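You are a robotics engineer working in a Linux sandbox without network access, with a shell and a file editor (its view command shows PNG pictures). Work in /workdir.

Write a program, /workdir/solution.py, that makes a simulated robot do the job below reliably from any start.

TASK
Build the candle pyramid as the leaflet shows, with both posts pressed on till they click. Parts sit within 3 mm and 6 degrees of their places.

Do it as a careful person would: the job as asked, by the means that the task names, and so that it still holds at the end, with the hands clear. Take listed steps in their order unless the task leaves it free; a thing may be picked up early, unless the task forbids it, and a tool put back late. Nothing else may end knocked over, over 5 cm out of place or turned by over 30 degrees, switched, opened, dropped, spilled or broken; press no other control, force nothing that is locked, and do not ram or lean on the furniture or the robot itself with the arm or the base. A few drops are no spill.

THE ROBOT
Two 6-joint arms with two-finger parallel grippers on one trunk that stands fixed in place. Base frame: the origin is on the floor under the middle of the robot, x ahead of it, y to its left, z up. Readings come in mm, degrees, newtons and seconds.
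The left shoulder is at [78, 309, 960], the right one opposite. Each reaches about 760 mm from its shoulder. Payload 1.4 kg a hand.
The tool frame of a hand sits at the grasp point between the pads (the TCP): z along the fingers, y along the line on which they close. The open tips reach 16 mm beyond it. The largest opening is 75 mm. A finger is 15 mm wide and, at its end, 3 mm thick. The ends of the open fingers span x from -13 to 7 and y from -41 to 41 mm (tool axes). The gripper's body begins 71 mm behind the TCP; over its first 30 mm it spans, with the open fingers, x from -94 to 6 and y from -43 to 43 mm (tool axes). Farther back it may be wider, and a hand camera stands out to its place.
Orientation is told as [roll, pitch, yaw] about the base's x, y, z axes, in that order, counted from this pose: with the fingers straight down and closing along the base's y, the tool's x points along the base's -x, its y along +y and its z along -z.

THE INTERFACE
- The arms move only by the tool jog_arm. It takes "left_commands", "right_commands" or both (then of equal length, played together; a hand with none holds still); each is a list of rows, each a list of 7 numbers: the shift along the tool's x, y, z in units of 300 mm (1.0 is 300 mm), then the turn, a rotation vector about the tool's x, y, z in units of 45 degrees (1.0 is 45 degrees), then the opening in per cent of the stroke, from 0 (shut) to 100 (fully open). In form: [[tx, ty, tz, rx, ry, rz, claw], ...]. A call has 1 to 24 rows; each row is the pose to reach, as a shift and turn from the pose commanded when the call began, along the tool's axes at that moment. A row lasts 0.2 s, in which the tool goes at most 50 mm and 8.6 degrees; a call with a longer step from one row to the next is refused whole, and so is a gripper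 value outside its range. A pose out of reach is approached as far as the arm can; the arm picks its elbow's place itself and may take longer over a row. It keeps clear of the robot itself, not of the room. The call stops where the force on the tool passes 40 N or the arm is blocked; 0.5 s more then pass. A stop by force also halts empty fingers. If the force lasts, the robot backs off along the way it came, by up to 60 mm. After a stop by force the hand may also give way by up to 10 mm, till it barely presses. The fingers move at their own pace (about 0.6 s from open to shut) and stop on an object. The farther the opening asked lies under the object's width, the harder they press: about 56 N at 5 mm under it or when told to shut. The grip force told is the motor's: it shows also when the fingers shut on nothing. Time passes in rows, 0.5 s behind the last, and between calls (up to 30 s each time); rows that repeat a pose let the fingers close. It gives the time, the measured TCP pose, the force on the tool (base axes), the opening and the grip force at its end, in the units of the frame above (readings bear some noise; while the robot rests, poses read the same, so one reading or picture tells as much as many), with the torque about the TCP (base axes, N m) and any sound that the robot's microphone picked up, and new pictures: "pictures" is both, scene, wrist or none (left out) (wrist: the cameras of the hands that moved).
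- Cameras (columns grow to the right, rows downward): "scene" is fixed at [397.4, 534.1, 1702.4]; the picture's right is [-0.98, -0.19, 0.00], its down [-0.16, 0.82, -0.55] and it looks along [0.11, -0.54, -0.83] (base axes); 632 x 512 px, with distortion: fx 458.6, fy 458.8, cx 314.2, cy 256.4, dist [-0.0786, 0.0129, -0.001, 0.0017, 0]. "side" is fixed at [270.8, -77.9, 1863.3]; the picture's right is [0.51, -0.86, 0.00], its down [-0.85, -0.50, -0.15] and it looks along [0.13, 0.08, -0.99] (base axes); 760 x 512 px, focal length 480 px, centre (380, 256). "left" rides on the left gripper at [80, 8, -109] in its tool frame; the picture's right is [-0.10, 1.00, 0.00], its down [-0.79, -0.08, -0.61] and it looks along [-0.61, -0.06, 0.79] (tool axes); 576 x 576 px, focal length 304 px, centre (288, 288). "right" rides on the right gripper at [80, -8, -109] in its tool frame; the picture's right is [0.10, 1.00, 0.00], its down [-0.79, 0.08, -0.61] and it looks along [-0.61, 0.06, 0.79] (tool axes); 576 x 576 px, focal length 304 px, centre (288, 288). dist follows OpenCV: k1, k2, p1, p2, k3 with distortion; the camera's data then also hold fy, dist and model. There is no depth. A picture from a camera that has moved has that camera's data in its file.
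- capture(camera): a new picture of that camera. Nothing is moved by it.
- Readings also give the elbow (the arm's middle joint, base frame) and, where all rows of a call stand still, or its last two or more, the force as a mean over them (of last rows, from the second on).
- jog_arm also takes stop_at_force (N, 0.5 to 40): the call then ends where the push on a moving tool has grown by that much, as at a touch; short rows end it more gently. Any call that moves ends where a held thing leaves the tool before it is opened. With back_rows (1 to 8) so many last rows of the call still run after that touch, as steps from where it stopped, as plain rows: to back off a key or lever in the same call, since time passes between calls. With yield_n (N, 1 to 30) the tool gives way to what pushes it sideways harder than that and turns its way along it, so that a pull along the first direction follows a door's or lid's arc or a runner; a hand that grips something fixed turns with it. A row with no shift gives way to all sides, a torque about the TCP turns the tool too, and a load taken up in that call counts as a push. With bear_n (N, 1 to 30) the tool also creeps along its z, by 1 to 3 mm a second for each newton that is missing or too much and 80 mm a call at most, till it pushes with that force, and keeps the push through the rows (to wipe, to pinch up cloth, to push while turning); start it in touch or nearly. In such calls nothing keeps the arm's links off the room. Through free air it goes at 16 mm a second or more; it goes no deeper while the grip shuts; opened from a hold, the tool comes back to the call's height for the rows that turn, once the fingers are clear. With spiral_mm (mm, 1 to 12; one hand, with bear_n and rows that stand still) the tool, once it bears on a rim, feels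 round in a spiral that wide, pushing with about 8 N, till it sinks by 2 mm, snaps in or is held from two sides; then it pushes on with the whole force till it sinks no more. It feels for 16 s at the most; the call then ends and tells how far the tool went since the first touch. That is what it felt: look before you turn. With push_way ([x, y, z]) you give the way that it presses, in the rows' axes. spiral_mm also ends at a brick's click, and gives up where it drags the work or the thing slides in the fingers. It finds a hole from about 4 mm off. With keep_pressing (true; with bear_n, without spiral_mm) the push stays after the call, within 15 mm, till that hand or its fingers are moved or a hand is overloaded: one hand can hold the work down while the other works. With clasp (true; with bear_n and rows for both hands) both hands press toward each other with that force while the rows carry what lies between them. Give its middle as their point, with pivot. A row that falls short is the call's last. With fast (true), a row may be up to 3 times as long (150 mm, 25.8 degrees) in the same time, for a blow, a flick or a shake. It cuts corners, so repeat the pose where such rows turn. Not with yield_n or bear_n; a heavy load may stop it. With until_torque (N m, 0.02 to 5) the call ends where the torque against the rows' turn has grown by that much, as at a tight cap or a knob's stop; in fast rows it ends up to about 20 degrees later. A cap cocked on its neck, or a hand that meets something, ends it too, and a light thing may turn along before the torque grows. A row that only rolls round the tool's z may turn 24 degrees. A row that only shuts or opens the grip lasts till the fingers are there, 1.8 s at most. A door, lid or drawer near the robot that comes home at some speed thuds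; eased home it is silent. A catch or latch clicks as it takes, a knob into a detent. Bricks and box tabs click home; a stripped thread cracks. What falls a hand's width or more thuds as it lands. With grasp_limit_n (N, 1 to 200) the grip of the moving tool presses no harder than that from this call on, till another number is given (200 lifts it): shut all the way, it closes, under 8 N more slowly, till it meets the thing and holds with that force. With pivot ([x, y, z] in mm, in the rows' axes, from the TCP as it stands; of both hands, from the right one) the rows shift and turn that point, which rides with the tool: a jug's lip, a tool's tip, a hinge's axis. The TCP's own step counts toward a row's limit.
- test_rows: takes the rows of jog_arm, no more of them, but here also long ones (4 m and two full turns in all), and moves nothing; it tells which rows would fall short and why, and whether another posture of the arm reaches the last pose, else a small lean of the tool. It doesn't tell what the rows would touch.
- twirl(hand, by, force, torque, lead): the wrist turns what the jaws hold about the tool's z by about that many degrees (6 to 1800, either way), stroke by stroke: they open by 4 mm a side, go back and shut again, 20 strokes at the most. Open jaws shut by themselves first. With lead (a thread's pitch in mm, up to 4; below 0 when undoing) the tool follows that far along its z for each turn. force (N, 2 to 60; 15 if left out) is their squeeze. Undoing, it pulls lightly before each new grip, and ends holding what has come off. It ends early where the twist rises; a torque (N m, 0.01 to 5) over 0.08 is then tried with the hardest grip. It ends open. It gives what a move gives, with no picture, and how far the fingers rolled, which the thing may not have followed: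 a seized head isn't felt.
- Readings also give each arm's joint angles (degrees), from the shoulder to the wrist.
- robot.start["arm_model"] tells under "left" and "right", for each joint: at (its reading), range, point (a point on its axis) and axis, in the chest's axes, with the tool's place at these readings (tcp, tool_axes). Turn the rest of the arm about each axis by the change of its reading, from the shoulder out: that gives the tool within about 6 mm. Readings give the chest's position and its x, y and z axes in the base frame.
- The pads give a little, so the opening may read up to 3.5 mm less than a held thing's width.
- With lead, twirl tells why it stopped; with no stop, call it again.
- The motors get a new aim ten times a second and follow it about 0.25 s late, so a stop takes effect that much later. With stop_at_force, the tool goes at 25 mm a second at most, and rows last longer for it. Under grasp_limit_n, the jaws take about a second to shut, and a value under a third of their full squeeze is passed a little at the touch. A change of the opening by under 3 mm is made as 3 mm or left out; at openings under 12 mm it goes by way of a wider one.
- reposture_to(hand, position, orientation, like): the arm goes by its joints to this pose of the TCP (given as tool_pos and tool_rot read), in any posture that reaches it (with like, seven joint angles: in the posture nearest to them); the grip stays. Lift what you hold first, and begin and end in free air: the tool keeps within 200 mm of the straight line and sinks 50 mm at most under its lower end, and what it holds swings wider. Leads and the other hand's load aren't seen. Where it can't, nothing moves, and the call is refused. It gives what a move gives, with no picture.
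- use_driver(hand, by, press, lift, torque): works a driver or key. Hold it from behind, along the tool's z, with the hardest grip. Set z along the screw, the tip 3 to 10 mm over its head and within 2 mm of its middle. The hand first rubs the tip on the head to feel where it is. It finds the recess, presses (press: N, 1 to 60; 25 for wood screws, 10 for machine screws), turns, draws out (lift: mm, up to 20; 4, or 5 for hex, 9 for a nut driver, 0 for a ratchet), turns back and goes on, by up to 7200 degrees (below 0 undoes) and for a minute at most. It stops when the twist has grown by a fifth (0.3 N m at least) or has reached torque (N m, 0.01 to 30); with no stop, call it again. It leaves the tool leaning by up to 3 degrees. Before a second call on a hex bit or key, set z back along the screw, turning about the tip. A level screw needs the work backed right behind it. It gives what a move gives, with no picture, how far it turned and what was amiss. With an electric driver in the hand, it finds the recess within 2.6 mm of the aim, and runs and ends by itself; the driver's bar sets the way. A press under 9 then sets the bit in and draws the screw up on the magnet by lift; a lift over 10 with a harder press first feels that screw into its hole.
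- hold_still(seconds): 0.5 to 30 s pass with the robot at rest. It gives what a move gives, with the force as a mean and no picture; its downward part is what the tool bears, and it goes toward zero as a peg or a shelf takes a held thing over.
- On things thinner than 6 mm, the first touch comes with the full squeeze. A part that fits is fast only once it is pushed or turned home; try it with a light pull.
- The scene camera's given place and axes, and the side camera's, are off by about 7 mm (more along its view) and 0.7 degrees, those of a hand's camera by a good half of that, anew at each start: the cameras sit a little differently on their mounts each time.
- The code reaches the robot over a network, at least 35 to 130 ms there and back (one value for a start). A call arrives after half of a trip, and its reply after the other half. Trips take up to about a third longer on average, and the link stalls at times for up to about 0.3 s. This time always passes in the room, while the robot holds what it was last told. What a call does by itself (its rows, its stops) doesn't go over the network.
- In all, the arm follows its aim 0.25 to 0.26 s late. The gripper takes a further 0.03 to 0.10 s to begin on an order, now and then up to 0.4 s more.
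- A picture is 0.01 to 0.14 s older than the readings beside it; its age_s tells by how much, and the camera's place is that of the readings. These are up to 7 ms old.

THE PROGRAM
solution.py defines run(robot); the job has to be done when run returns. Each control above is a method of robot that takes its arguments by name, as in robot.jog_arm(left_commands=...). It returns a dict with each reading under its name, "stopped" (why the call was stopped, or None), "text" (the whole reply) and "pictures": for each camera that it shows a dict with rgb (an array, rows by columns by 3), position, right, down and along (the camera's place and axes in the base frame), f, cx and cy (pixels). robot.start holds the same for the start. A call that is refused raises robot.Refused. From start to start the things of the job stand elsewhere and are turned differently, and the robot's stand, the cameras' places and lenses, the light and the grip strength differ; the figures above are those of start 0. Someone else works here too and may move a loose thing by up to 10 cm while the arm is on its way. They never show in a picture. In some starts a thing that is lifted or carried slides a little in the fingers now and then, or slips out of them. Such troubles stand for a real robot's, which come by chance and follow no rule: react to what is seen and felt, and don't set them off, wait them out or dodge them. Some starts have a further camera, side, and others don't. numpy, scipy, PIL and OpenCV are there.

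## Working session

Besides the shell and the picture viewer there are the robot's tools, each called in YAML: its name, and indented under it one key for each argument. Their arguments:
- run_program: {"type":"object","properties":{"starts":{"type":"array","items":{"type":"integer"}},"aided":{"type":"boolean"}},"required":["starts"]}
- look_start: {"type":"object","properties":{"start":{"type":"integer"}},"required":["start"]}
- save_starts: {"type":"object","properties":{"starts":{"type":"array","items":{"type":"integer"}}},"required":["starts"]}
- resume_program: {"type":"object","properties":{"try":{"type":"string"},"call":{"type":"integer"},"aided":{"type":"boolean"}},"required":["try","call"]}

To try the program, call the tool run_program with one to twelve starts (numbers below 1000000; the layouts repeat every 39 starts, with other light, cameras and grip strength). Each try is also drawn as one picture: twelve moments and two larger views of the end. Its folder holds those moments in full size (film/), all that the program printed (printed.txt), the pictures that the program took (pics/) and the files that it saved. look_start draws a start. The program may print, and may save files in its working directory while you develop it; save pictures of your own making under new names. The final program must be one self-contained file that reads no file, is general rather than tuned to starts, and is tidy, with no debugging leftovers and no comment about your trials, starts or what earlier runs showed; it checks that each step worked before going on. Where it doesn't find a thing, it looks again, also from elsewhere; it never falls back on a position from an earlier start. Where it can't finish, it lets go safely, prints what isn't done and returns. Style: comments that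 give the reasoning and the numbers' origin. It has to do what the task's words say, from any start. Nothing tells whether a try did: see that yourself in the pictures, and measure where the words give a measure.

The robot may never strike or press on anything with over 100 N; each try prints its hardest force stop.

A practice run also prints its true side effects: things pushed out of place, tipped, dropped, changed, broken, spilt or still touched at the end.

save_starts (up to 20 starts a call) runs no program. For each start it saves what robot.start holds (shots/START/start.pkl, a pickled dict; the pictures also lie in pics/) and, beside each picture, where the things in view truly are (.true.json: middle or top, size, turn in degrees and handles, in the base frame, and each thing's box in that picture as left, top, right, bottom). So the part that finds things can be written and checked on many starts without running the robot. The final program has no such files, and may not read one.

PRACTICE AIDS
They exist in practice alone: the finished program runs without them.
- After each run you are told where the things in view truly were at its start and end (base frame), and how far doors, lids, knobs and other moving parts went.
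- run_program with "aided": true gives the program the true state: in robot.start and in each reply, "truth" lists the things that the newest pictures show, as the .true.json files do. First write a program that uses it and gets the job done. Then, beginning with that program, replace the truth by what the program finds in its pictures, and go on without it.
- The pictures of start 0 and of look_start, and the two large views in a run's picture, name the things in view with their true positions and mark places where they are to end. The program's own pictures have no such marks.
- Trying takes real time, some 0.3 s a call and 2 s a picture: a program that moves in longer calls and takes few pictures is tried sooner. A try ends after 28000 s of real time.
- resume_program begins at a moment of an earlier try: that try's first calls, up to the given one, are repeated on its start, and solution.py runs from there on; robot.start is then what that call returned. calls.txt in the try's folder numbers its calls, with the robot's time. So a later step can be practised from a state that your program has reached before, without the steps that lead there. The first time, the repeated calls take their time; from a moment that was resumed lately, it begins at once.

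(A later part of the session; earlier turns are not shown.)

```bash
cd /workdir; cat src/50_finding.py
```

```text
# --------------------------------------------------------------------------------------------
# Calibrating, and finding things
# --------------------------------------------------------------------------------------------

# Middle and half width of each material in (log red/green, log blue/green), the table being grey.
COLOURS = {"brass": ((0.32, -0.88), (0.34, 0.5)), "red": ((1.2, 0.0), (0.55, 0.35)),
           "green": ((-0.5, -0.3), (0.36, 0.25)), "wood": ((0.36, -0.27), (0.2, 0.18)),
           "grey": ((0.0, 0.0), (0.12, 0.12))}
GROUND_LEVEL = (TABLE + TRAY) / 2
GROUND = np.stack(np.broadcast_arrays(*np.ogrid[130:780:3, -620:620:3], GROUND_LEVEL), -1)


def hues(picture, points):
    tones = picture.tone[tuple(picture.project(points)[0].round().astype(int).T[::-1])]
    rgb = (tones / 1000) ** 2 - 3
    return np.log(rgb[:, ::2] / rgb[:, 1:2])


def balance_colours(arm, pictures, base):
    """Takes the bare table around the base as the camera's grey."""
    points = carry(base.pose, circle(BASE.radius + 14, 120))
    arm.grey = np.median(np.concatenate(
        [hues(each, points[each.shows(points, [base])]) for each in pictures if each.arm is arm]), 0)


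def votes(pictures, points, colour, things=()):
    """For each point, how many pictures show the colour there, and how many show the point."""
    middle, width = COLOURS[colour]
    ayes, views = np.zeros((2, len(points)))
    for picture in pictures:
        shown = picture.shows(points, things)
        if shown.any():
            views += shown
            ayes[shown] += norm((hues(picture, points[shown]) - picture.arm.grey - middle) / width, axis=1) < 1
    return ayes, views


def find_mount(arm, pictures):
    """Corrects the camera's place on the hand by where it sees the open fingers' tips. In the
    brightest of several pictures the fingers alone stay dark."""
    left, top, zoom = 130, 200, 4
    tone = np.max([each.tone[top:top + 130, left:-left].mean(2) for each in pictures], 0)
    tone = cv2.resize(tone, None, fx=zoom, fy=zoom, interpolation=cv2.INTER_CUBIC)
    dark = tone < np.percentile(tone, (5, 60)) @ (0.6, 0.4)
    _, labels, stats, _ = cv2.connectedComponentsWithStats(dark.astype(np.uint8))
    tips = []
    for label in 1 + np.argsort(-stats[1:, cv2.CC_STAT_AREA])[:2]:
        blob = np.argwhere(labels == label)[:, ::-1]
        tips.append(list((blob[blob[:, 1] < blob[:, 1].min() + 3 * zoom].mean(0) + 0.5) / zoom - 0.5))
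    tips = (np.array(sorted(tips)) + (left, top) - pictures[0].centre) / pictures[0].focal

    def misses(step):
        local = carry(inv(shift(*step) @ arm.given_mount), [(5.5, -39.3, 15.3), (5.5, 39.3, 15.3)])
        return (local[:, :2] / local[:, 2:] - tips).ravel()
    arm.mount = shift(*least_squares(misses, np.zeros(3)).x) @ arm.given_mount


def calibrate(arms, sightings, base):
    """Fits the joints' errors, the trunk's pose and the base's place to the poses in which the
    cameras saw the base. The table is level, and its height is TABLE, by definition.
    Returns each sighting's misfit, in units of its expected error."""
    mounts, start = [arm.mount for arm in arms], base.pose
    # Expected values and their spread. The task tells of 2 to 6 degrees in all at the hand, and of
    # 0.4 degrees for a camera; the arms' weight leans the trunk by about a degree.
    usual = np.r_[[*np.zeros(6), *SAG, 0, 0, 0] * 2, 0, 0, 0, 0, -0.9, 0, 0, 0, 0]
    sigmas = np.r_[[*[3] * 6, *[0.4] * 6] * 2, 30, 30, 8, 0.3, 0.4, 3, 200, 200, 30]
    typical = angles(1, hand_pose(([250, 250, 450, 450], [100, 400, 100, 400], 790), 0, 10))

    def misses(values):
        trunk = nudged(np.eye(4), values[24:30], np.array([0, 0, 960]))
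        for arm, mount, own in zip(arms, mounts, values[:24].reshape(2, 12)):
            arm.flaws, arm.trunk = own[:9], trunk
            arm.mount = nudged(mount, np.r_[0, 0, 0, own[9:]], np.zeros(3))
        base.pose = shift(*values[-3:-1]) @ start @ turn("z", values[-1])
        # A sighting is good to about 0.7 mm and 0.15 degrees, the gears' play included.
        errors = np.ravel([gap(picture.reckoned() @ seen, base.pose, base.pose[:3, 3])
                           / ([0.7] * 3 + [0.15] * 3) for picture, seen in sightings])
        # The fingertips lie within some mm of their readings; this ties the frame to the robot's.
        strays = [(arm.links(typical)[2] - links(arm.sign, typical)[2])[:, :2, 3] for arm in arms]
        return np.r_[errors / (1 + (errors / 3) ** 2) ** 0.25, np.ravel(strays) / 8,
                     (values - usual) / sigmas]
    best = least_squares(misses, usual, x_scale=sigmas).x
    return norm(misses(best)[:6 * len(sightings)].reshape(-1, 6), axis=1) / np.sqrt(6)


def rest_poses(kind, rest, place):
    """The ways in which a thing may lie in one of its rests with its marks over a place."""
    tilt, rise = rest
    yaws = np.arange(0, 360, 15) if tilt else np.arange(0, kind.period or 1, 340 / kind.radius)
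    poses = turn("z", yaws) @ turn("y", tilt)
    poses[:, :3, 3] = place - carry(poses, [(0, 0, np.mean(kind.marks))])[:, 0]
    poses[:, 2, 3] = place[2] + rise
    return poses


def resting(thing, across=6, up=2, tilt=None):
    """The mover for a thing that rests on the ground; one that stands is close to level."""
    tilt = tilt or (1.5 if lean(thing.pose) < 5 else 12)
    return [thing], shift(*thing.middle()), (across, across, up, tilt, tilt, 10)


def candidates(pictures, kind, ground, count):
    """Places on the ground over which the pictures agree on the kind's colour: so many of the best
    for a thing that stands, then those for one that lies flat."""
    places = []
    for marks in [kind.marks] + [[rise] for tilt, rise in kind.rests if tilt > 85 and kind is not CUP]:
        ayes, views = np.mean([votes(pictures, ground.reshape(-1, 3) + (0, 0, mark), kind.colour)
                               for mark in marks], 0)
        share = (ayes / (views + 0.5)).reshape(GROUND.shape[:2])
        # A patch of the right size stands out from its surroundings; a cloth of that colour doesn't.
        share = (cv2.GaussianBlur(share, (0, 0), kind.patch / 5)
                 - cv2.GaussianBlur(share, (0, 0), kind.patch * 0.8))
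        peaks = (share == cv2.dilate(share, np.ones((11, 11)))) & (share > 0.04)
        places += list(ground[peaks][np.argsort(-share[peaks])][:count])
    return places


def sight_base(picture, guess=None):
    """The base's pose as one picture shows it, though the camera may be 7 degrees off."""
    best = Thing(BASE, None)
    for place in candidates([picture], BASE, GROUND, 10) if guess is None else [None]:
        tries = [Thing(BASE, pose) for pose in ([guess] if place is None else
                                                rest_poses(BASE, (0, -4.5), place)[::4])]
        for thing in sorted(tries, key=lambda thing: -snap([picture], thing, []))[:2]:
            fit([picture], [thing], [resting(thing, 30, 30, 6)], [], (8, 6, 5, 4, 3, 2, 1.5, 1, 1))
            thing.score *= min(thing.seen / 350, 1)
            best = max(best, thing, key=lambda thing: thing.score)
        if best.score > 0.55:
            break
    return best


def plausible(pictures, thing, others):
    """1 if a thing shows its colour and has table or tray around it, as folds of cloth have not."""
    patch = np.concatenate([circle(thing.kind.patch, 12, mark) for mark in thing.kind.marks])
    ayes, views = votes(pictures, carry(thing.pose, patch), thing.kind.colour, others)
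    around = circle(thing.extent() + 10, 24, GROUND_LEVEL) + thing.middle() * (1, 1, 0)
    bare, seen = np.sum([votes(pictures, around, colour, [thing, *others]) for colour in ("grey", "wood")], (0, 2))
    return min(ayes.sum() / (views.sum() + 1) / 0.2, 1) * min((2 * bare + 4) / (seen + 4) / 0.75, 1) ** 2


def refine(pictures, thing, others):
    """Fits a resting thing to pictures whose cameras may each be a little off."""
    pictures = [copy(picture) for picture in pictures]
    cameras = [([each], each.pose, (1, 1, 0.5, 0.1, 0.1, 0.1)) for each in pictures] * (len(pictures) > 1)
    fit(pictures, [thing], [resting(thing), *cameras], others)


def nearest(pictures, point, others):
    """The four closest pictures that show a point."""
    return sorted((each for each in pictures if each.shows(point[None], others)[0]),
                  key=lambda each: norm(each.pose[:3, 3] - point))[:4]


def recognise(pictures, kind, place, others):
    """The best reading of what the nearest pictures show at a place as a thing of this kind."""
    pictures = nearest(pictures, place + (0, 0, np.mean(kind.marks)), others)
    best = Thing(kind, shift(*place))
    for rest in kind.rests if pictures else []:
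        tries = [Thing(kind, pose) for pose in rest_poses(kind, rest, place)]
        hiding = others + [Thing(HOLDERS[kind], shift(*place[:2], TRAY))
                           for _ in range(kind in HOLDERS and not rest[0])]
        levels = TABLE - GROUND_LEVEL, TRAY - GROUND_LEVEL
        for thing in sorted(tries, key=lambda thing: -snap(pictures, thing, hiding, 7, levels))[:3]:
            refine(pictures, thing, hiding)
            thing.score *= min(thing.seen / 150, 1) * plausible(pictures, thing, hiding)
            # Even with one side up on a tray's edge, a small thing leans by over 17 degrees.
            if thing.score > best.score and not rest[0] > 17 > lean(thing.pose):
                best = thing
        if best.score > 0.55 and not rest[0]:
            break
    return best
```

```bash
cd /workdir; cat src/60_bench.py
```

```text
# --------------------------------------------------------------------------------------------
# The bench: what stands where, and how the arms get about
# --------------------------------------------------------------------------------------------

# Large things come first, as they hide the small ones.
PARTS = {TURNTABLE: 1, FAN: 1, POST: 2, SPINDLE: 1, CANDLE: 4, BAR: 1, SINGER: 3, CUP: 4}
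# Hand poses (x, y, yaw, tilt) from which the left camera covers its half of the table.
SURVEY = [(250, 370, 55, 0), (350, 390, 15, 10), (450, 370, 5, 25), (450, 190, -15, 25),
          (360, 170, -15, 10), (260, 170, -72, 0), (235, 170, -12, 0), (240, 350, -65, 0),
          (260, 330, 0, 0)]
SURVEY_HEIGHTS = (985, 1030, 1085)  # at the first, the tips pass 35 mm over the spindle
PARKED = np.array([-20.0, -22, 112, 62, 90, 0])
WALL = 615  # the bench stands in a corner; its wall is about 650 mm to the right of the base
MARGIN = 22  # kept in fast moves, which stray by up to about 10 mm


def cell(points):
    """Index into maps of the GROUND grid."""
    index = np.round((points[..., :2] - GROUND[0, 0, :2]) / 3).astype(int)
    return tuple(np.moveaxis(np.clip(index, 0, np.subtract(GROUND.shape[:2], 1)), -1, 0))


def spheres(arm, q, width, loaded=True):
    """All of an arm's spheres and the points of its load, as centres and radii."""
    groups = arm_spheres(arm, q, width)
    if arm.load and loaded:
        skin = arm.load.kind.skin
        groups.append((carry(arm.links(q)[2] @ arm.grip, skin), np.zeros(len(skin))))
    return np.concatenate([c for c, _ in groups], -2), np.concatenate([r for _, r in groups])


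def apart(first, second):
    """The distance between the arms, less a berth of 15 mm. Each is given as (arm, angles,
    opening), the first with a stack of angles."""
    def whole(arm, q, width):
        centres, radii = spheres(arm, q, width)
        elbow = arm.links(q)[0][..., None, :3, 3]
        upper = elbow + ((60, 300 * arm.sign, 960) - elbow) * [[0.2], [0.4], [0.6]]
        return np.concatenate([centres, upper], -2), np.r_[radii, 42, 42, 42]
    (centres, radii), (others, sizes) = whole(*first), whole(*second)
    pairs = cdist(centres.reshape(-1, 3), others) - sizes
    return (pairs.min(1).reshape(centres.shape[:2]) - radii).min(1) - 15


class Bench:
    def __init__(self, robot):
        self.robot, self.arms = robot, [Arm(robot, side) for side in ("left", "right")]
        self.things, self.base = [], None
        self.floor, self.room = np.full(GROUND.shape[:2], TRAY), np.zeros(GROUND.shape[:2])
        self.unknown = TRAY + SPINDLE.height - 5  # how high things not yet found may reach
        self.wall, self.back = -510, np.inf  # the room's limits to the right and ahead
        self.tours = 0
        self.handled = None  # the part that is being worked on
        self.aimed, self.failed = np.eye(4), []  # tool poses: the last tried, and those that failed

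    def other(self, arm):
        return self.arms[arm is self.arms[0]]

    def built(self):
        return [self.base] + [thing for thing in self.things if thing.host]

    def loose(self, kind):
        return [thing for thing in self.things if thing.kind is kind and not thing.host]

    def missing(self, kind):
        return PARTS[kind] - sum(thing.kind is kind for thing in self.things)

    def besides(self, thing):
        return [other for other in self.things if other is not thing]

    def look(self, arm):
        raw = self.robot.capture(camera=arm.side)["pictures"][arm.side]
        arm.note_pose(camera_pose(raw) @ inv(arm.given_mount))
        if arm.load:
            arm.load.pose = arm.tool @ arm.grip
        return Picture(arm, raw, self.arms)

    def clearance(self, arm, q, width, handled=None):
        """For a stack of postures, the distances from things and from the ground; the robot's own
        parts count as things. In planning for a thing to be handled, that thing, any load and the
        other arm, which can make way, are left out."""
        centres, radii = spheres(arm, q, width, not handled)
        x, y, z = np.moveaxis(centres, -1, 0)
        # The robot guards the slab by its own readings, and by the aim, which leads by up to 9 mm.
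        read = carry(links(arm.sign, q)[2] @ inv(arm.links(q)[2]), centres)
        slab = np.minimum(slab_distance(centres) - 4, slab_distance(read) - 9)
        shoulders = np.maximum(np.hypot(x - 60, abs(y) - 300) - 60, z - 1020)
        room = np.minimum((np.minimum(np.minimum(slab, shoulders), y - self.wall) - radii).min(1), 30)
        for thing in set(self.things) - {handled, arm.load}:
            reach = thing.extent() + room[:, None] + radii
            near = cdist([thing.middle()], centres.reshape(-1, 3)).reshape(reach.shape) < reach
            if near.any():
                postures, parts = near.nonzero()
                np.minimum.at(room, postures, thing.distance(centres[near]) - radii[parts])
        if not handled:
            other = self.other(arm)
            room = np.minimum(room, apart((arm, q, width), (other, other.q, other.width)))
        return room, (z - radii - np.maximum(self.floor[cell(centres)], self.unknown)).min(1)

    def free(self, arm, q):
        """The room that an arm as it is, with its load, would have in a stack of postures."""
        return np.minimum(*self.clearance(arm, q, arm.width))

    def route(self, arm, goal):
        """The shortest chain of joint-space lines to a posture that keeps the margin, or as much
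        of it as its ends allow. Lines are only checked once a shortest chain uses them."""
        ends = np.array([arm.q, goal])
        tools, rooms = arm.links(ends)[2], np.array(self.clearance(arm, ends, arm.width))[:, None]
        if rooms[0, 0, 1] < -5:
            raise Hitch(f"the {arm.side} arm's goal is blocked")
        lifted, allowed = arm.angles(shift(z=np.array([[15, 35, 60, 100, 150, 210]]).T) @ tools)
        bent = (ends[:, None] + list(product((-14, 0, 14), (-45, -28, -14, -5), (-20, 0, 20, 40),
                                             (-30, 0, 30), [0], [0]))).reshape(-1, 6)
        vias = np.r_[lifted[allowed], bent[((bent > LOWEST) & (bent < HIGHEST)).all(1)]]

        def clear(q):
            # The room has to grow with the distance from an end, and fast among unknown things.
            away = cdist(arm.links(q)[2][:, :3, 3], tools[:, :3, 3])
            least = rooms - 1.5 + 0.12 * away
            least[1] += np.clip(-rooms[1], 0, 0.5 * away)
            return (self.clearance(arm, q, arm.width) > np.minimum(least.min(2), MARGIN)).all(0)
        nodes = np.r_[ends, vias[clear(vias)]]
        places = arm.links(nodes)[2][:, :3, 3]
        lengths = cdist(places, places) + 2 * cdist(nodes, nodes)
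        costs, checked = lengths + 80, set()
        for _ in range(600):
            before, path = dijkstra(costs, indices=0, return_predecessors=True)[1], [1]
            while path[0] > 0:
                path.insert(0, before[path[0]])
            if path[0] < 0:
                break
            for i, j in sorted(set(zip(path, path[1:])) - checked):
                if not clear(np.linspace(nodes[i], nodes[j], 3 + int(lengths[i, j] / 14))).all():
                    costs[i, j] = costs[j, i] = np.inf
                    break
                checked.add((i, j))
            else:
                return nodes[path[1:]]
        raise Hitch(f"the {arm.side} arm finds no clear way")

    def travel(self, arm, goal, rest=3):
        *vias, goal = self.route(arm, goal)
        for q in vias:
            arm.follow([q], 36)
        arm.follow([goal], 36, rest)

    def park(self, arm):
        if abs(arm.q - PARKED).max() > 5:
            self.travel(arm, PARKED, rest=0)

    def viewpoints(self, arm, target, ranges):
        """Free postures in which the camera has a target in the part of its picture that the
        fingers leave open."""
        yaw, tilt, far, above, aside = np.transpose(list(product(
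            np.arange(-130, 71, 12) * arm.sign, range(-8, 73, 10), ranges, (14, 27), (-18, 0, 18))))
        tools = hand_pose((0, 0, 0), yaw, tilt)
        eyes = tools @ arm.mount @ turn("x", above) @ turn("y", aside)
        tools[:, :3, 3] = target - eyes[:, :3, 2] * far[:, None] - eyes[:, :3, 3]
        q, allowed = arm.angles(tools)
        allowed &= ~behind_slab(target, (tools @ arm.mount)[:, :3, 3], 25)
        # Behind the kit stands the leaflet, which leans back by 30 degrees.
        allowed &= (carry(tools, [(0, 0, 0), (-94, 0, -85)]) @ (1, 0, -0.58) < self.back - 0.58 * TABLE).all(1)
        return q[allowed][self.free(arm, q[allowed]) > MARGIN + 3]

    def best_view(self, arm, points, ranges, beside=None, spare=None):
        """Goes to where the camera sees most of some points, from close by and across the sight
        line from an earlier camera. spare is a posture that the other arm is going to take."""
        target, other = points.mean(0), self.other(arm)
        q = self.viewpoints(arm, target, ranges)
        if spare is not None:
            q = q[apart((arm, q, arm.width), (other, spare, STROKE)) > MARGIN]
        eyes = (arm.links(q)[2] @ arm.mount)[:, :3, 3]
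        starts, ends = np.tile(points, (len(q), 1)), np.repeat(eyes, len(points), 0)
        hidden = np.any([thing.hides(starts, ends) for thing in self.things], 0)
        ways = (ends - starts) / norm(ends - starts, axis=1, keepdims=True)
        for centres, radii in arm_spheres(other, other.q, other.width):
            along = np.maximum(ways @ centres.T - (ways * starts).sum(1, keepdims=True), 0)
            hidden |= (cdist(starts, centres) ** 2 - along ** 2 < (1.25 * radii + 2) ** 2).any(1)
        ranges = norm(eyes - target, axis=1)
        merits = (1.05 - hidden.reshape(len(q), len(points)).mean(1)) / ranges
        if beside is not None:
            merits *= 0.1 + norm(np.cross(eyes - target, beside - target), axis=1) / ranges / norm(beside - target)
        q = q[np.argsort(-merits * (1 - norm(q - arm.q, axis=1) / 1500))]
        for _ in range(8):
            if len(q):
                with suppress(Hitch):
                    return self.travel(arm, q[0])
                q = q[norm(q - q[0], axis=1) > 30]
        raise Hitch(f"the {arm.side} camera finds no viewpoint")

    def inspect(self, place):
        """Close pictures of a place from two sides, as far as the nearer arm gets there."""
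        arm, pictures = self.arms[int(place[1] < 0)], []
        self.park(self.other(arm))
        with suppress(Hitch):
            for _ in range(2):
                self.best_view(arm, place + circle(22, 8), (200, 250, 310, 380),
                               pictures[0].pose[:3, 3] if pictures else None)
                pictures.append(self.look(arm))
        return pictures

    def tour(self):
        """Pictures of the whole table, from higher up if the hand holds something long. Each
        further tour looks from somewhat other poses."""
        pictures, veer = [], (0, 18, -18)[self.tours % 3]
        self.tours += 1
        for arm in self.arms:
            self.park(self.other(arm))
            for x, y, yaw, tilt in SURVEY:
                q, allowed = arm.angles(hand_pose((x, (y - veer) * arm.sign, SURVEY_HEIGHTS),
                                                  (yaw + veer) * arm.sign, tilt))
                with suppress(Hitch):
                    for posture in q[allowed & (self.free(arm, q) > MARGIN)][:1]:
                        self.travel(arm, posture)
                        pictures.append(self.look(arm))
        return pictures

    def sight(self, pictures, sightings):
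        """Adds the base's pose in each picture that shows it well, and calibrates by them all.
        Returns the arm of each sighting that agrees with the outcome."""
        for picture in pictures:
            picture.refresh()
            if self.base and not picture.shows(self.base.middle() + circle(70, 8)).any():
                continue
            seen = sight_base(picture, self.base.pose if self.things else None)
            if seen.score > 0.5:
                self.base = self.base or Thing(BASE, shift(*seen.pose[:2, 3], TABLE)
                                               @ turn("z", bearing(seen.pose[:, 0])))
                flipped = seen.pose[:3, 0] @ self.base.pose[:3, 0] < 0
                sightings[picture] = inv(picture.pose) @ seen.pose @ turn("z", 180 * flipped)
        if not sightings:
            raise Hitch("the pyramid's base is not to be seen")
        misfits = calibrate(self.arms, sightings.items(), self.base)
        trace("sight", len(misfits), misfits, self.base.pose[:3, 3])
        self.things = [self.base]
        return [picture.arm for picture, misfit in zip(sightings, misfits) if misfit < 2]

    def survey(self):
        """Calibrates both arms on the base, then finds the parts and the trays."""
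        self.things, self.base = [], None
        pictures, sightings = self.tour(), {}
        for arm in self.arms:
            find_mount(arm, [each for each in pictures if each.arm is arm])
        self.sight(pictures, sightings)
        self.wall = self.base.pose[1, 3] - WALL
        for arm in self.arms[::-1]:
            self.park(self.other(arm))
            # Postures that differ as much as can be tell the joints' errors apart.
            choice = self.viewpoints(arm, self.base.middle(), (300, 350, 410))
            chosen = [choice[np.argmin(norm(choice - choice.mean(0), axis=1))]]
            while len(chosen) < 6:
                scale = np.array([2, 2, 2, 1, 1, 0.6])
                chosen.append(choice[cdist(choice * scale, chosen * scale).min(1).argmax()])
            while chosen:
                with suppress(Hitch):
                    self.travel(arm, chosen.pop(cdist([arm.q], chosen).argmin()))
                    pictures.append(self.look(arm))
        for _ in range(2):
            agreeing = self.sight([each for each in pictures if each not in sightings], sightings)
        if min(map(agreeing.count, self.arms)) < 5 or len(agreeing) < 0.8 * len(sightings):
            raise Hitch("the views of the base do not agree")
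        for picture in pictures:
            picture.refresh()
        for arm in self.arms:
            balance_colours(arm, pictures, self.base)
        self.find_parts(pictures, 0.09)
        self.map_floor(pictures)
        self.back = max(thing.middle()[0] + thing.kind.radius for thing in self.things)

    def find_parts(self, pictures, doubt):
        for kind in PARTS:
            if self.missing(kind):
                self.unknown = TRAY + max(each.height for each in PARTS if self.missing(each))
                self.find(pictures, kind, doubt)
        self.unknown = 0

    def find(self, pictures, kind, doubt):
        """Adds the best matches for those things of a kind that are not accounted for. A match
        that lies, or that passes by less than doubt, is looked at from close by first."""
        def vacant(point):
            return all(thing.distance(point[None])[0] > 1 for thing in self.things)

        def accept(match):
            trace("found", kind.name, match.middle(), lean(match.pose), match.score)
            self.things.append(match)
            if kind in HOLDERS and lean(match.pose) < 10:
                self.things.append(Thing(HOLDERS[kind], shift(*match.pose[:2, 3], TRAY)))
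        ground, matches, passing = GROUND.copy(), [], kind.passing
        ground[norm(GROUND - self.base.middle(), axis=2) < BASE.radius, 2] += 22  # the base's top
        for place in candidates(pictures, kind, ground, self.missing(kind) + 12):
            if self.missing(kind) and vacant(place + (0, 0, np.mean(kind.marks))):
                match = recognise(pictures, kind, place, self.things)
                if match.score > passing + 2 * doubt and lean(match.pose) < 10 and vacant(match.middle()):
                    accept(match)
                elif match.score > 0.15:
                    matches.append(match)
        doubtful = [match for match in matches if match.score < passing + doubt or lean(match.pose) > 10]
        looks = self.missing(kind) + 3
        while self.missing(kind) and matches:
            match = max(matches, key=lambda thing: thing.score)
            matches.remove(match)
            if not vacant(match.middle()):
                continue
            if match in doubtful and looks:
                looks -= 1
                mark = carry(match.pose, (0, 0, np.mean(kind.marks)))
                pictures += self.inspect(mark)
                place = np.r_[mark[:2], ground[cell(mark)][2]]
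                matches.append(recognise(pictures, kind, place, self.things))
            elif match.score > passing:
                accept(match)

    def map_floor(self, pictures):
        """Tells trays from table by colour; hidden ground is taken to be like the nearest seen."""
        shares = []
        for colour, height in (("grey", TABLE), ("wood", TRAY)):
            ayes, views = votes(pictures, GROUND.reshape(-1, 3) + (0, 0, height - GROUND_LEVEL), colour, self.things)
            shares.append(cv2.GaussianBlur((ayes / (views + 0.3)).reshape(GROUND.shape[:2]), (0, 0), 0.8))
        table, tray = shares[0] > 0.55, cv2.morphologyEx(
            np.uint8(shares[1] > 0.45), cv2.MORPH_OPEN, np.ones((4, 4))) > 0
        hidden = cv2.dilate(np.uint8(views.reshape(table.shape) < 1), np.ones((5, 5))) > 0
        strange = cv2.morphologyEx(np.uint8(~(table | tray | hidden)), cv2.MORPH_OPEN, np.ones((5, 5))) > 0
        tray = tray[tuple(distance_transform_edt(~(table | tray), return_indices=True)[1])]
        self.floor = np.where(cv2.dilate(np.uint8(tray), np.ones((2, 2))), TRAY, TABLE)
        # The room's floor may look like the table, so only the ground among the things is trusted.
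        rims = np.concatenate([thing.middle() + circle(thing.kind.radius + 25, 16) for thing in self.things])
        among = cv2.fillConvexPoly(np.zeros(tray.shape, np.uint8),
                                   cv2.convexHull(np.int32(cell(rims)[::-1]).T), 1) > 0
        # How far the ground around each place is flat and bare.
        self.room = 3 * sum(distance_transform_edt(among & ~strange & level) for level in (tray, ~tray))
```

```bash
cd /workdir; cat src/70_plan.py src/90_run.py
```

```text
# --------------------------------------------------------------------------------------------
# Planning: which arm holds a thing how, and where it is put down on the way
# --------------------------------------------------------------------------------------------

# Per kind: the height of the grip on the axis, how far toward the fingertips that point lies, the
# thickness there, and a cost for the less secure grips.
GRIPS = {CUP: [(21, 10, 19.2, 0), (24, 10.5, 19.2, 0.3), (12, 8, 34, 1), (12, 11, 34, 1.5),
               (4, 11, 20.6, 2)],
         TURNTABLE: [(29, 7, 17.6, 0)],
         SINGER: [(20, 8, 18.2, 0), (25, 9, 17.8, 0.3), (23, 12, 18, 0.6), (10, 11, 18.6, 1.5)],
         CANDLE: [(50, 7, 14, 0), (52, 12, 14, 1)],
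         POST: [(130, 4, 19.8, 0), (105, 4, 19.8, 0.4), (130, 11, 19.8, 1)],
         BAR: [(8, 10, 24, 0), (10, 10, 24, 0.2), (12, 10, 24, 0.5)],
         SPINDLE: [(160, 10, 13.6, 0), (160, 12, 13.6, 0.6)],
         FAN: [(28, 9, 17.2, 0), (30.5, 10, 17.2, 0.3)]}
GAP = 6  # the least room between an open finger and the thing
HOVER = 20  # between the fingertips and a thing's top, or a thing and its seat, at the first look
EXTRA_MOVE = 5  # the cost of putting a thing down and taking it anew


class Holds:
    """The ways to hold a kind. A hold fixes the tool to the thing, but for a spin about the thing's
    axis, which is chosen anew at each place. pads is the point of the tool that meets the thing."""

    def __init__(self, kind):
        def hold(height, beyond, width, cost, pitch, yaw=0, roll=0, offset=0, aside=0):
            pads = shift(aside, 0, beyond)
            tool = (shift(0, offset, height) @ turn("z", yaw) @ turn("y", -pitch) @ turn("z", roll)
                    @ FINGERS_DOWN @ inv(pads))
            hand = np.concatenate(hand_spheres(width + 4))
            room = (Thing(kind, np.eye(4)).distance(carry(tool, hand[:, :3])) - hand[:, 3]).min()
            return [(tool, pads[:3, 3], width, cost)] * bool(room > 0.7 or aside)
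        pitches = range(-148, 149, 4) if len(kind.rests) > 1 else range(-40, 61, 4)
        holds = [hold(*grip, pitch) for grip in GRIPS[kind] for pitch in pitches]
        if kind is BAR:
            # Across its width, at some offset along it. Far from the arms that is out of reach; then
            # the fingertips' lower corners pinch its bush, which can be done from any side.
            holds = [hold(*grip, cost + (offset / 60) ** 2, pitch, 90, offset=offset)
                     for *grip, cost in GRIPS[kind] for pitch in pitches for offset in range(-60, 61, 20)]
            holds += [hold(16, 14.5, 14.6, 2.5, pitch, yaw, aside=4)
                      for yaw in range(0, 180, 12) for pitch in range(24, 53, 4)]
        if kind in (CUP, SINGER):  # by their ends, to get them out of a corner
            holds += [hold(kind.height / 2, 10, np.ptp(carry(turn("y", pitch), kind.skin)[:, 0]), 3, pitch, roll=roll)
                      for pitch in (range(54, 115, 12) if kind is CUP else [90]) for roll in (-90, 90)]
        self.tools, self.pads, self.widths, self.costs = map(np.array, zip(*chain(*holds)))
        self.spins = turn("z", np.arange(0, 360, 180 if kind is BAR else 12))

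    def nearest(self, grip, width):
        """The hold that is most like the way in which a thing has come to sit in the hand."""
        unlike = norm((inv(self.tools) - grip)[:, :3, 2:] * (60, 1), axis=(1, 2))
        return (unlike + abs(self.widths - width)).argmin()


HOLDS = {kind: Holds(kind) for kind in GRIPS}


def levelled(pose):
    """A round thing's pose, spun about its axis so that its y axis is level."""
    return shift(*pose[:3, 3]) @ turn("z", bearing(pose[:, 2])) @ turn("y", lean(pose))


def rise_over(thing, pose, tools):
    """How far above its grip the hand waits, so that the fingertips are over the thing's top."""
    top = carry(pose, thing.kind.skin)[:, 2].max()
    return np.maximum(top - tools[..., 2, 3], 5) + 12 + HOVER


def raised(tools, rise):
    """Tool poses lifted by rise. Near the slab they also back away, along the gap of the fingers."""
    way = np.cross(tools[..., :3, 1], (0, 0, 1))
    away = way[..., 0] * np.clip(SLAB_FRONT + 60 - tools[..., 0, 3], 0, 45)
    return shift(away * way[..., 0], away * way[..., 1], rise) @ tools


def pose_costs(bench, arm, thing, tools, rises, widths):
    """How awkward it is to come down to tool poses: 0 is ideal, and 5 is worth a detour."""
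    q, allowed = arm.angles(tools)
    high, reached = arm.angles(raised(tools, rises))
    # Near its joints' limits, and with the elbow nearly straight, an arm is hard to steer.
    slack = np.min([q - LOWEST, HIGHEST - q, high - LOWEST, HIGHEST - high], 0) / (8, 8, 25, 8, 20, 12)
    costs = 2 * (np.maximum(1 - slack, 0) ** 2).sum(1) + ((q[:, 4] - 90) / 70) ** 2 + (q[:, 5] / 130) ** 2
    costs += ((lean(tools @ FINGERS_DOWN) - 10) / 40) ** 2
    for failed in bench.failed:  # after a failure, rather try from another side
        costs += 2.5 * np.exp(-(norm((tools - failed) * (2, 2, 2, 1 / 30), axis=(1, 2)) ** 2))
    costs[~(allowed & reached)] = np.inf
    for postures in (q, high, (q + high) / 2):
        for width in np.unique(widths):
            pick = np.isfinite(costs) & (widths == width)
            if pick.any():
                things, ground = bench.clearance(arm, postures[pick], width, thing)
                costs[pick] += 3 * np.maximum(1 - things / 14, 0) ** 2 + np.maximum(1 - ground / 4, 0) ** 2
                # In a tight spot the fingers can open 3 mm less, and a tip may brush the ground.
                costs[pick] += np.where((things < -1.5) | (ground < -3), np.inf, 15 * (things < 2.5))
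    return costs


def efforts(bench, arm, thing, pose, depth=None, only=slice(None)):
    """Per hold, the cost of having it on a thing at a pose, and the tool pose that goes with it.
    depth is how far the thing is to be lowered into a seat; None means that it is to be taken."""
    holds = HOLDS[thing.kind]
    tools = (pose if thing.kind.period else levelled(pose)) @ holds.spins @ holds.tools[only, None]
    costs = np.full(tools.shape[:2], np.inf)
    tried = (tools[..., 2, 2] < -0.17) & ~behind_slab(
        pose[:3, 3], (shift(z=17) @ tools @ arm.mount)[..., :3, 3], 12)
    if tried.any():
        widths = np.broadcast_to(holds.widths[only, None], costs.shape)[tried] + 2 * GAP
        rises = np.maximum(rise_over(thing, pose, tools[tried]), (depth or 0) + HOVER)
        costs[tried] = pose_costs(bench, arm, thing, tools[tried], rises, widths)
    if thing.kind is POST and depth:  # a long lever folds the soft wrist before the post clicks
        costs += (norm((tools - arm.links(arm.angles(tools)[0])[1])[..., :2, 3], axis=2) / 150) ** 4
    best = np.arange(len(costs)), costs.argmin(1)
    return costs[best], tools[best]


def stops(bench, thing, rest, count):
    """Poses in which a thing could be put down in one of its rests, at so many places: on bare,
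    flat ground, well spread, and best where there is much room and both arms reach."""
    tilt, rise = rest
    places = GROUND[::4, ::4][bench.room[::4, ::4] > (thing.extent() if tilt else thing.kind.radius) + 12]
    places[:, 2] = bench.floor[cell(places)]
    room = np.min([other.distance(places + (0, 0, height)) for other in bench.besides(thing)
                   for height in (5, 20)] + [places[:, 0] - SLAB_FRONT - 40], 0) - thing.kind.radius
    merits = np.minimum(room, 60) - norm(abs(places[:, :2]) - (350, 200), axis=1) / 8
    for _ in range(count):
        if (room > 15).any():
            place = places[np.where(room > 15, merits, -np.inf).argmax()]
            room[norm(places - place, axis=1) < 60] = 0
            for yaw in range(0, 360, 45) if tilt else range(0, 180, 30) if thing.kind is BAR else [0]:
                pose = turn("z", yaw) @ turn("y", tilt)
                middle = carry(pose, (0, 0, thing.kind.height / 2))
                yield shift(*place + (-middle[0], -middle[1], rise)) @ pose


def plan(bench, things, goal, depth):
    """The first move of the cheapest way to get one of some like things to a goal pose, as (thing,
    arm, hold, stop). stop is None if the move ends at the goal; stops are tried if that is poor."""
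    def both(thing, pose, depth):
        return np.array([efforts(bench, arm, thing, pose, depth)[0] for arm in bench.arms]
                        ) + HOLDS[thing.kind].costs / 2
    kind, end = things[0].kind, both(things[0], goal, depth)
    # A thing that is still in a hand goes on from there.
    starts = [(arm.load, np.where(np.outer([each is arm for each in bench.arms],
                                           np.arange(end.shape[1]) == arm.hold), 0, np.inf))
              for arm in bench.arms if arm.load]
    thing, start = min(starts or [(thing, both(thing, thing.pose, None)) for thing in things],
                       key=lambda pair: (pair[1] + np.minimum(end, 7)).min()
                       - 20 * (lean(pair[0].pose) > 15))  # lying things first: they need more room
    # The spindle can't stand without its holder. The longer the search, the less is asked.
    further = chain(stops(bench, thing, kind.rests[0], 30 * (kind is not SPINDLE)),
                    *[stops(bench, thing, rest, 10) for rest in kind.rests[1:3 if kind is CUP else 2]])
    poses, tables, totals = [None], [end], (start + end)[None]
    while np.isfinite(start.min() + end.min()) and totals.min() > 8 + len(poses) / 5:
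        batch = list(islice(further, 8))
        if not batch:
            break
        poses += batch
        tables += [both(thing, pose, 0) for pose in batch]
        onward = np.r_[0, np.full(len(poses) - 1, np.inf)]
        for _ in range(3):
            arriving = (tables + onward[:, None, None]).min(0)
            onward[1:] = EXTRA_MOVE + (tables + arriving).min((1, 2))[1:]
        totals = start + tables + onward[:, None, None]
    trace("plan", thing.kind.name, thing.middle(), lean(thing.pose), totals.min())
    if not np.isfinite(totals.min()):
        raise Hitch(f"no arm can bring a {kind.name} to its place")
    stop, side, hold = np.unravel_index(totals.argmin(), totals.shape)
    return thing, bench.arms[side], hold, poses[stop]


# --------------------------------------------------------------------------------------------
# The job
# --------------------------------------------------------------------------------------------

PATIENCE = 14  # moves and setbacks in a row without a further part built in


class Builder(Handler):
    def vacancies(self):
        """The seats still to fill, in the leaflet's order, and within a step the far ones first."""
        for kind, host_kind, places, depth in STEPS:
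            filled = [(thing.host, thing.seat) for thing in self.things if thing.kind is kind]
            seats = [(host, place) for host in self.built() if host.kind is host_kind
                     for place in places if (host, place) not in filled]
            for seat in sorted(seats, key=lambda seat: -self.place(*seat)[0, 3]):
                yield kind, *seat, depth

    def sits(self, pictures, thing):
        """Whether pictures show a part in its seat; None if they show too little of it."""
        seat = self.place(thing.host, thing.seat)
        trials = [Thing(thing.kind, pose) for pose in (
            thing.pose, seat @ turn("z", bearing((inv(seat) @ thing.pose)[:, 0])))]
        for trial in trials:
            fit(pictures, [trial], [([trial], trial.pose, (3, 3, 3, 5, 5, 5))], self.besides(thing))
        best = max(trials, key=lambda trial: trial.score)
        offset = inv(seat) @ best.pose
        trace("  sits", thing.kind.name, offset[:3, 3], lean(offset), best.score, best.seen)
        if best.seen < 60 and thing.kind is not POST:
            return None
        # The seats leave about a mm of play, so a part as low as this can only be in its seat.
        # A post has clicked, and pulling at it would lift the whole pyramid.
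        if thing.kind is POST or (best.score > 0.25 and lean(offset) < 7
                                  and norm(offset[:3, 3] / (4.5, 4.5, 3)) < 1):
            thing.pose = seat @ turn("z", bearing(offset[:, 0]) if thing.kind is TURNTABLE else 0)
            return True
        thing.pose = best.pose
        return False

    def verify(self, pictures, thing):
        """Makes sure that a part sits, with close looks if the pictures at hand leave a doubt."""
        if not self.sits(pictures, thing):
            for arm in self.arms:
                self.park(arm)
            pictures = self.inspect(thing.middle())
            self.track(pictures, thing.host)
            if self.sits(pictures, thing) is False:
                for rider in self.riders(thing):
                    rider.host = rider.seat = None
                raise Hitch(f"the {thing.kind.name} is not in its seat")

    def review(self):
        """Checks the whole pyramid from both sides."""
        pictures = []
        for arm in self.arms:
            self.park(self.other(arm))
            self.best_view(arm, carry(self.base.pose, circle(60, 12, 70)), (280, 330, 380),
                           pictures[0].pose[:3, 3] if pictures else None)
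            pictures.append(self.look(arm))
        self.track(pictures, max(self.built(), key=lambda thing: thing.kind is TURNTABLE))
        for thing in self.built()[1:]:
            if self.sits(pictures, thing) is False:
                self.verify([], thing)

    def advance(self, kind, host, place, depth):
        """Makes the next move toward filling a seat."""
        self.handled = None
        if not self.loose(kind):
            raise Hitch(f"a {kind.name} is missing")
        self.handled, arm, hold, stop = plan(self, self.loose(kind), self.place(host, place), depth)
        trace(" ", arm.side, "tilt", lean(HOLDS[kind].tools[hold] @ FINGERS_DOWN), "stop" * (stop is not None))
        thing = self.handled
        self.park(self.other(arm))
        if not arm.load:
            self.take(arm, thing, hold)
        if stop is not None:
            self.put_down(arm, stop)
            return
        insertion = Insertion(self, arm, host, place)
        insertion.run(depth)
        thing.host, thing.seat, self.handled = host, place, None
        self.release(arm)
        pictures = insertion.pictures()
        self.track(pictures, host)
        self.verify(pictures, thing)

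    def withdraw(self):
        """Takes both hands up and away from whatever they may be touching."""
        for arm in self.arms:
            with suppress(Hitch):
                arm.relax()
            with suppress(Hitch):
                if arm.load and arm.load.kind is not BAR:
                    arm.hold = HOLDS[arm.load.kind].nearest(arm.grip, arm.width)
                elif not arm.load and not arm.claw:
                    arm.set_width(STROKE / 2)
                if self.free(arm, arm.q[None])[0] < MARGIN:
                    self.lift(arm, 35)

    def find_base(self, pictures):
        """Finds the pyramid within 12 cm of its last place: first its round rim, then its turn."""
        pictures, start = nearest(pictures, self.base.middle(), []), self.base.pose
        trials = [Thing(BASE, shift(x, y) @ start) for x, y in product(range(-120, 121, 24), repeat=2)]
        for trial in sorted(trials, key=lambda trial: -snap(pictures, trial, [], 12))[:4] if pictures else []:
            self.move(self.base, trial.pose)
            self.find_turn(pictures, self.base, 45)
            with suppress(Hitch):
                return self.track(pictures, self.base)
        self.move(self.base, start)
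        raise Hitch("the pyramid's base is not to be seen")

    def take_stock(self):
        """Looks over the table again, and searches for all that is no longer where it was."""
        self.unknown = TRAY + SPINDLE.height - 5
        pictures = self.tour()
        self.find_base(pictures)
        with suppress(Hitch):
            self.review()
        for thing in [thing for kind in PARTS for thing in self.loose(kind)]:
            if all(thing is not arm.load for arm in self.arms):
                trial, others = copy(thing), self.besides(thing)
                refine(nearest(pictures, thing.middle(), others), trial, others)
                trace("  stock", thing.kind.name, trial.middle() - thing.middle(), trial.score, trial.seen)
                if thing is self.handled or trial.score < 0.28 and trial.seen > 40:
                    self.things.remove(thing)
        self.find_parts(pictures, 1)
        # What is still missing may have fallen among the parts that are built in.
        for place in carry(self.base.pose, circle(80, 4, 30)):
            if any(map(self.missing, PARTS)):
                pictures += self.inspect(place)
                self.find_parts(pictures, 1)

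    def prepare(self):
        for _ in range(3):
            try:
                return self.survey()
            except Hitch as hitch:
                print(f"Surveying again, as {hitch}.")
                trace("HITCH", hitch)
                self.withdraw()
        raise Hitch("the arms could not be calibrated")

    def build(self):
        best, idle = 0, 0
        while idle < PATIENCE:
            try:
                seat = next(self.vacancies(), None)
                checkpoint(self, seat)
                if not seat:
                    return self.review()
                self.advance(*seat)
            except Hitch as hitch:
                print(f"Looking again, as {hitch}.")
                trace("HITCH", hitch)
                self.failed.append(self.aimed)
                self.withdraw()
                with suppress(Hitch):
                    self.take_stock()
                self.unknown = 0
            best, idle = max(best, len(self.built())), (idle + 1) * (len(self.built()) <= best)
        raise Hitch("one step failed again and again")

    def leave(self):
        """Puts down what a hand still holds, and takes both arms away."""
        self.withdraw()
        for arm in sorted(self.arms, key=lambda arm: bool(arm.load)):
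            for rest in arm.load.kind.rests if arm.load else []:
                with suppress(Hitch):
                    if arm.load:
                        self.put_down(arm, min(stops(self, arm.load, rest, 12), key=lambda pose: efforts(
                            self, arm, arm.load, pose, 0, [arm.hold])[0][0]))
            with suppress(Hitch):
                self.park(arm)


def run(robot):
    builder = Builder(robot)
    try:
        builder.prepare()
        builder.build()
        print("The candle pyramid is built.")
    except Hitch as hitch:
        done = [thing.kind for thing in builder.things if thing.host]
        print(f"Giving up, as {hitch}. Not built in:", ", ".join(
            f"{PARTS[kind] - done.count(kind)} x {kind.name}"
            for kind, *_ in STEPS if done.count(kind) < PARTS[kind]) or "nothing")
    builder.leave()
```

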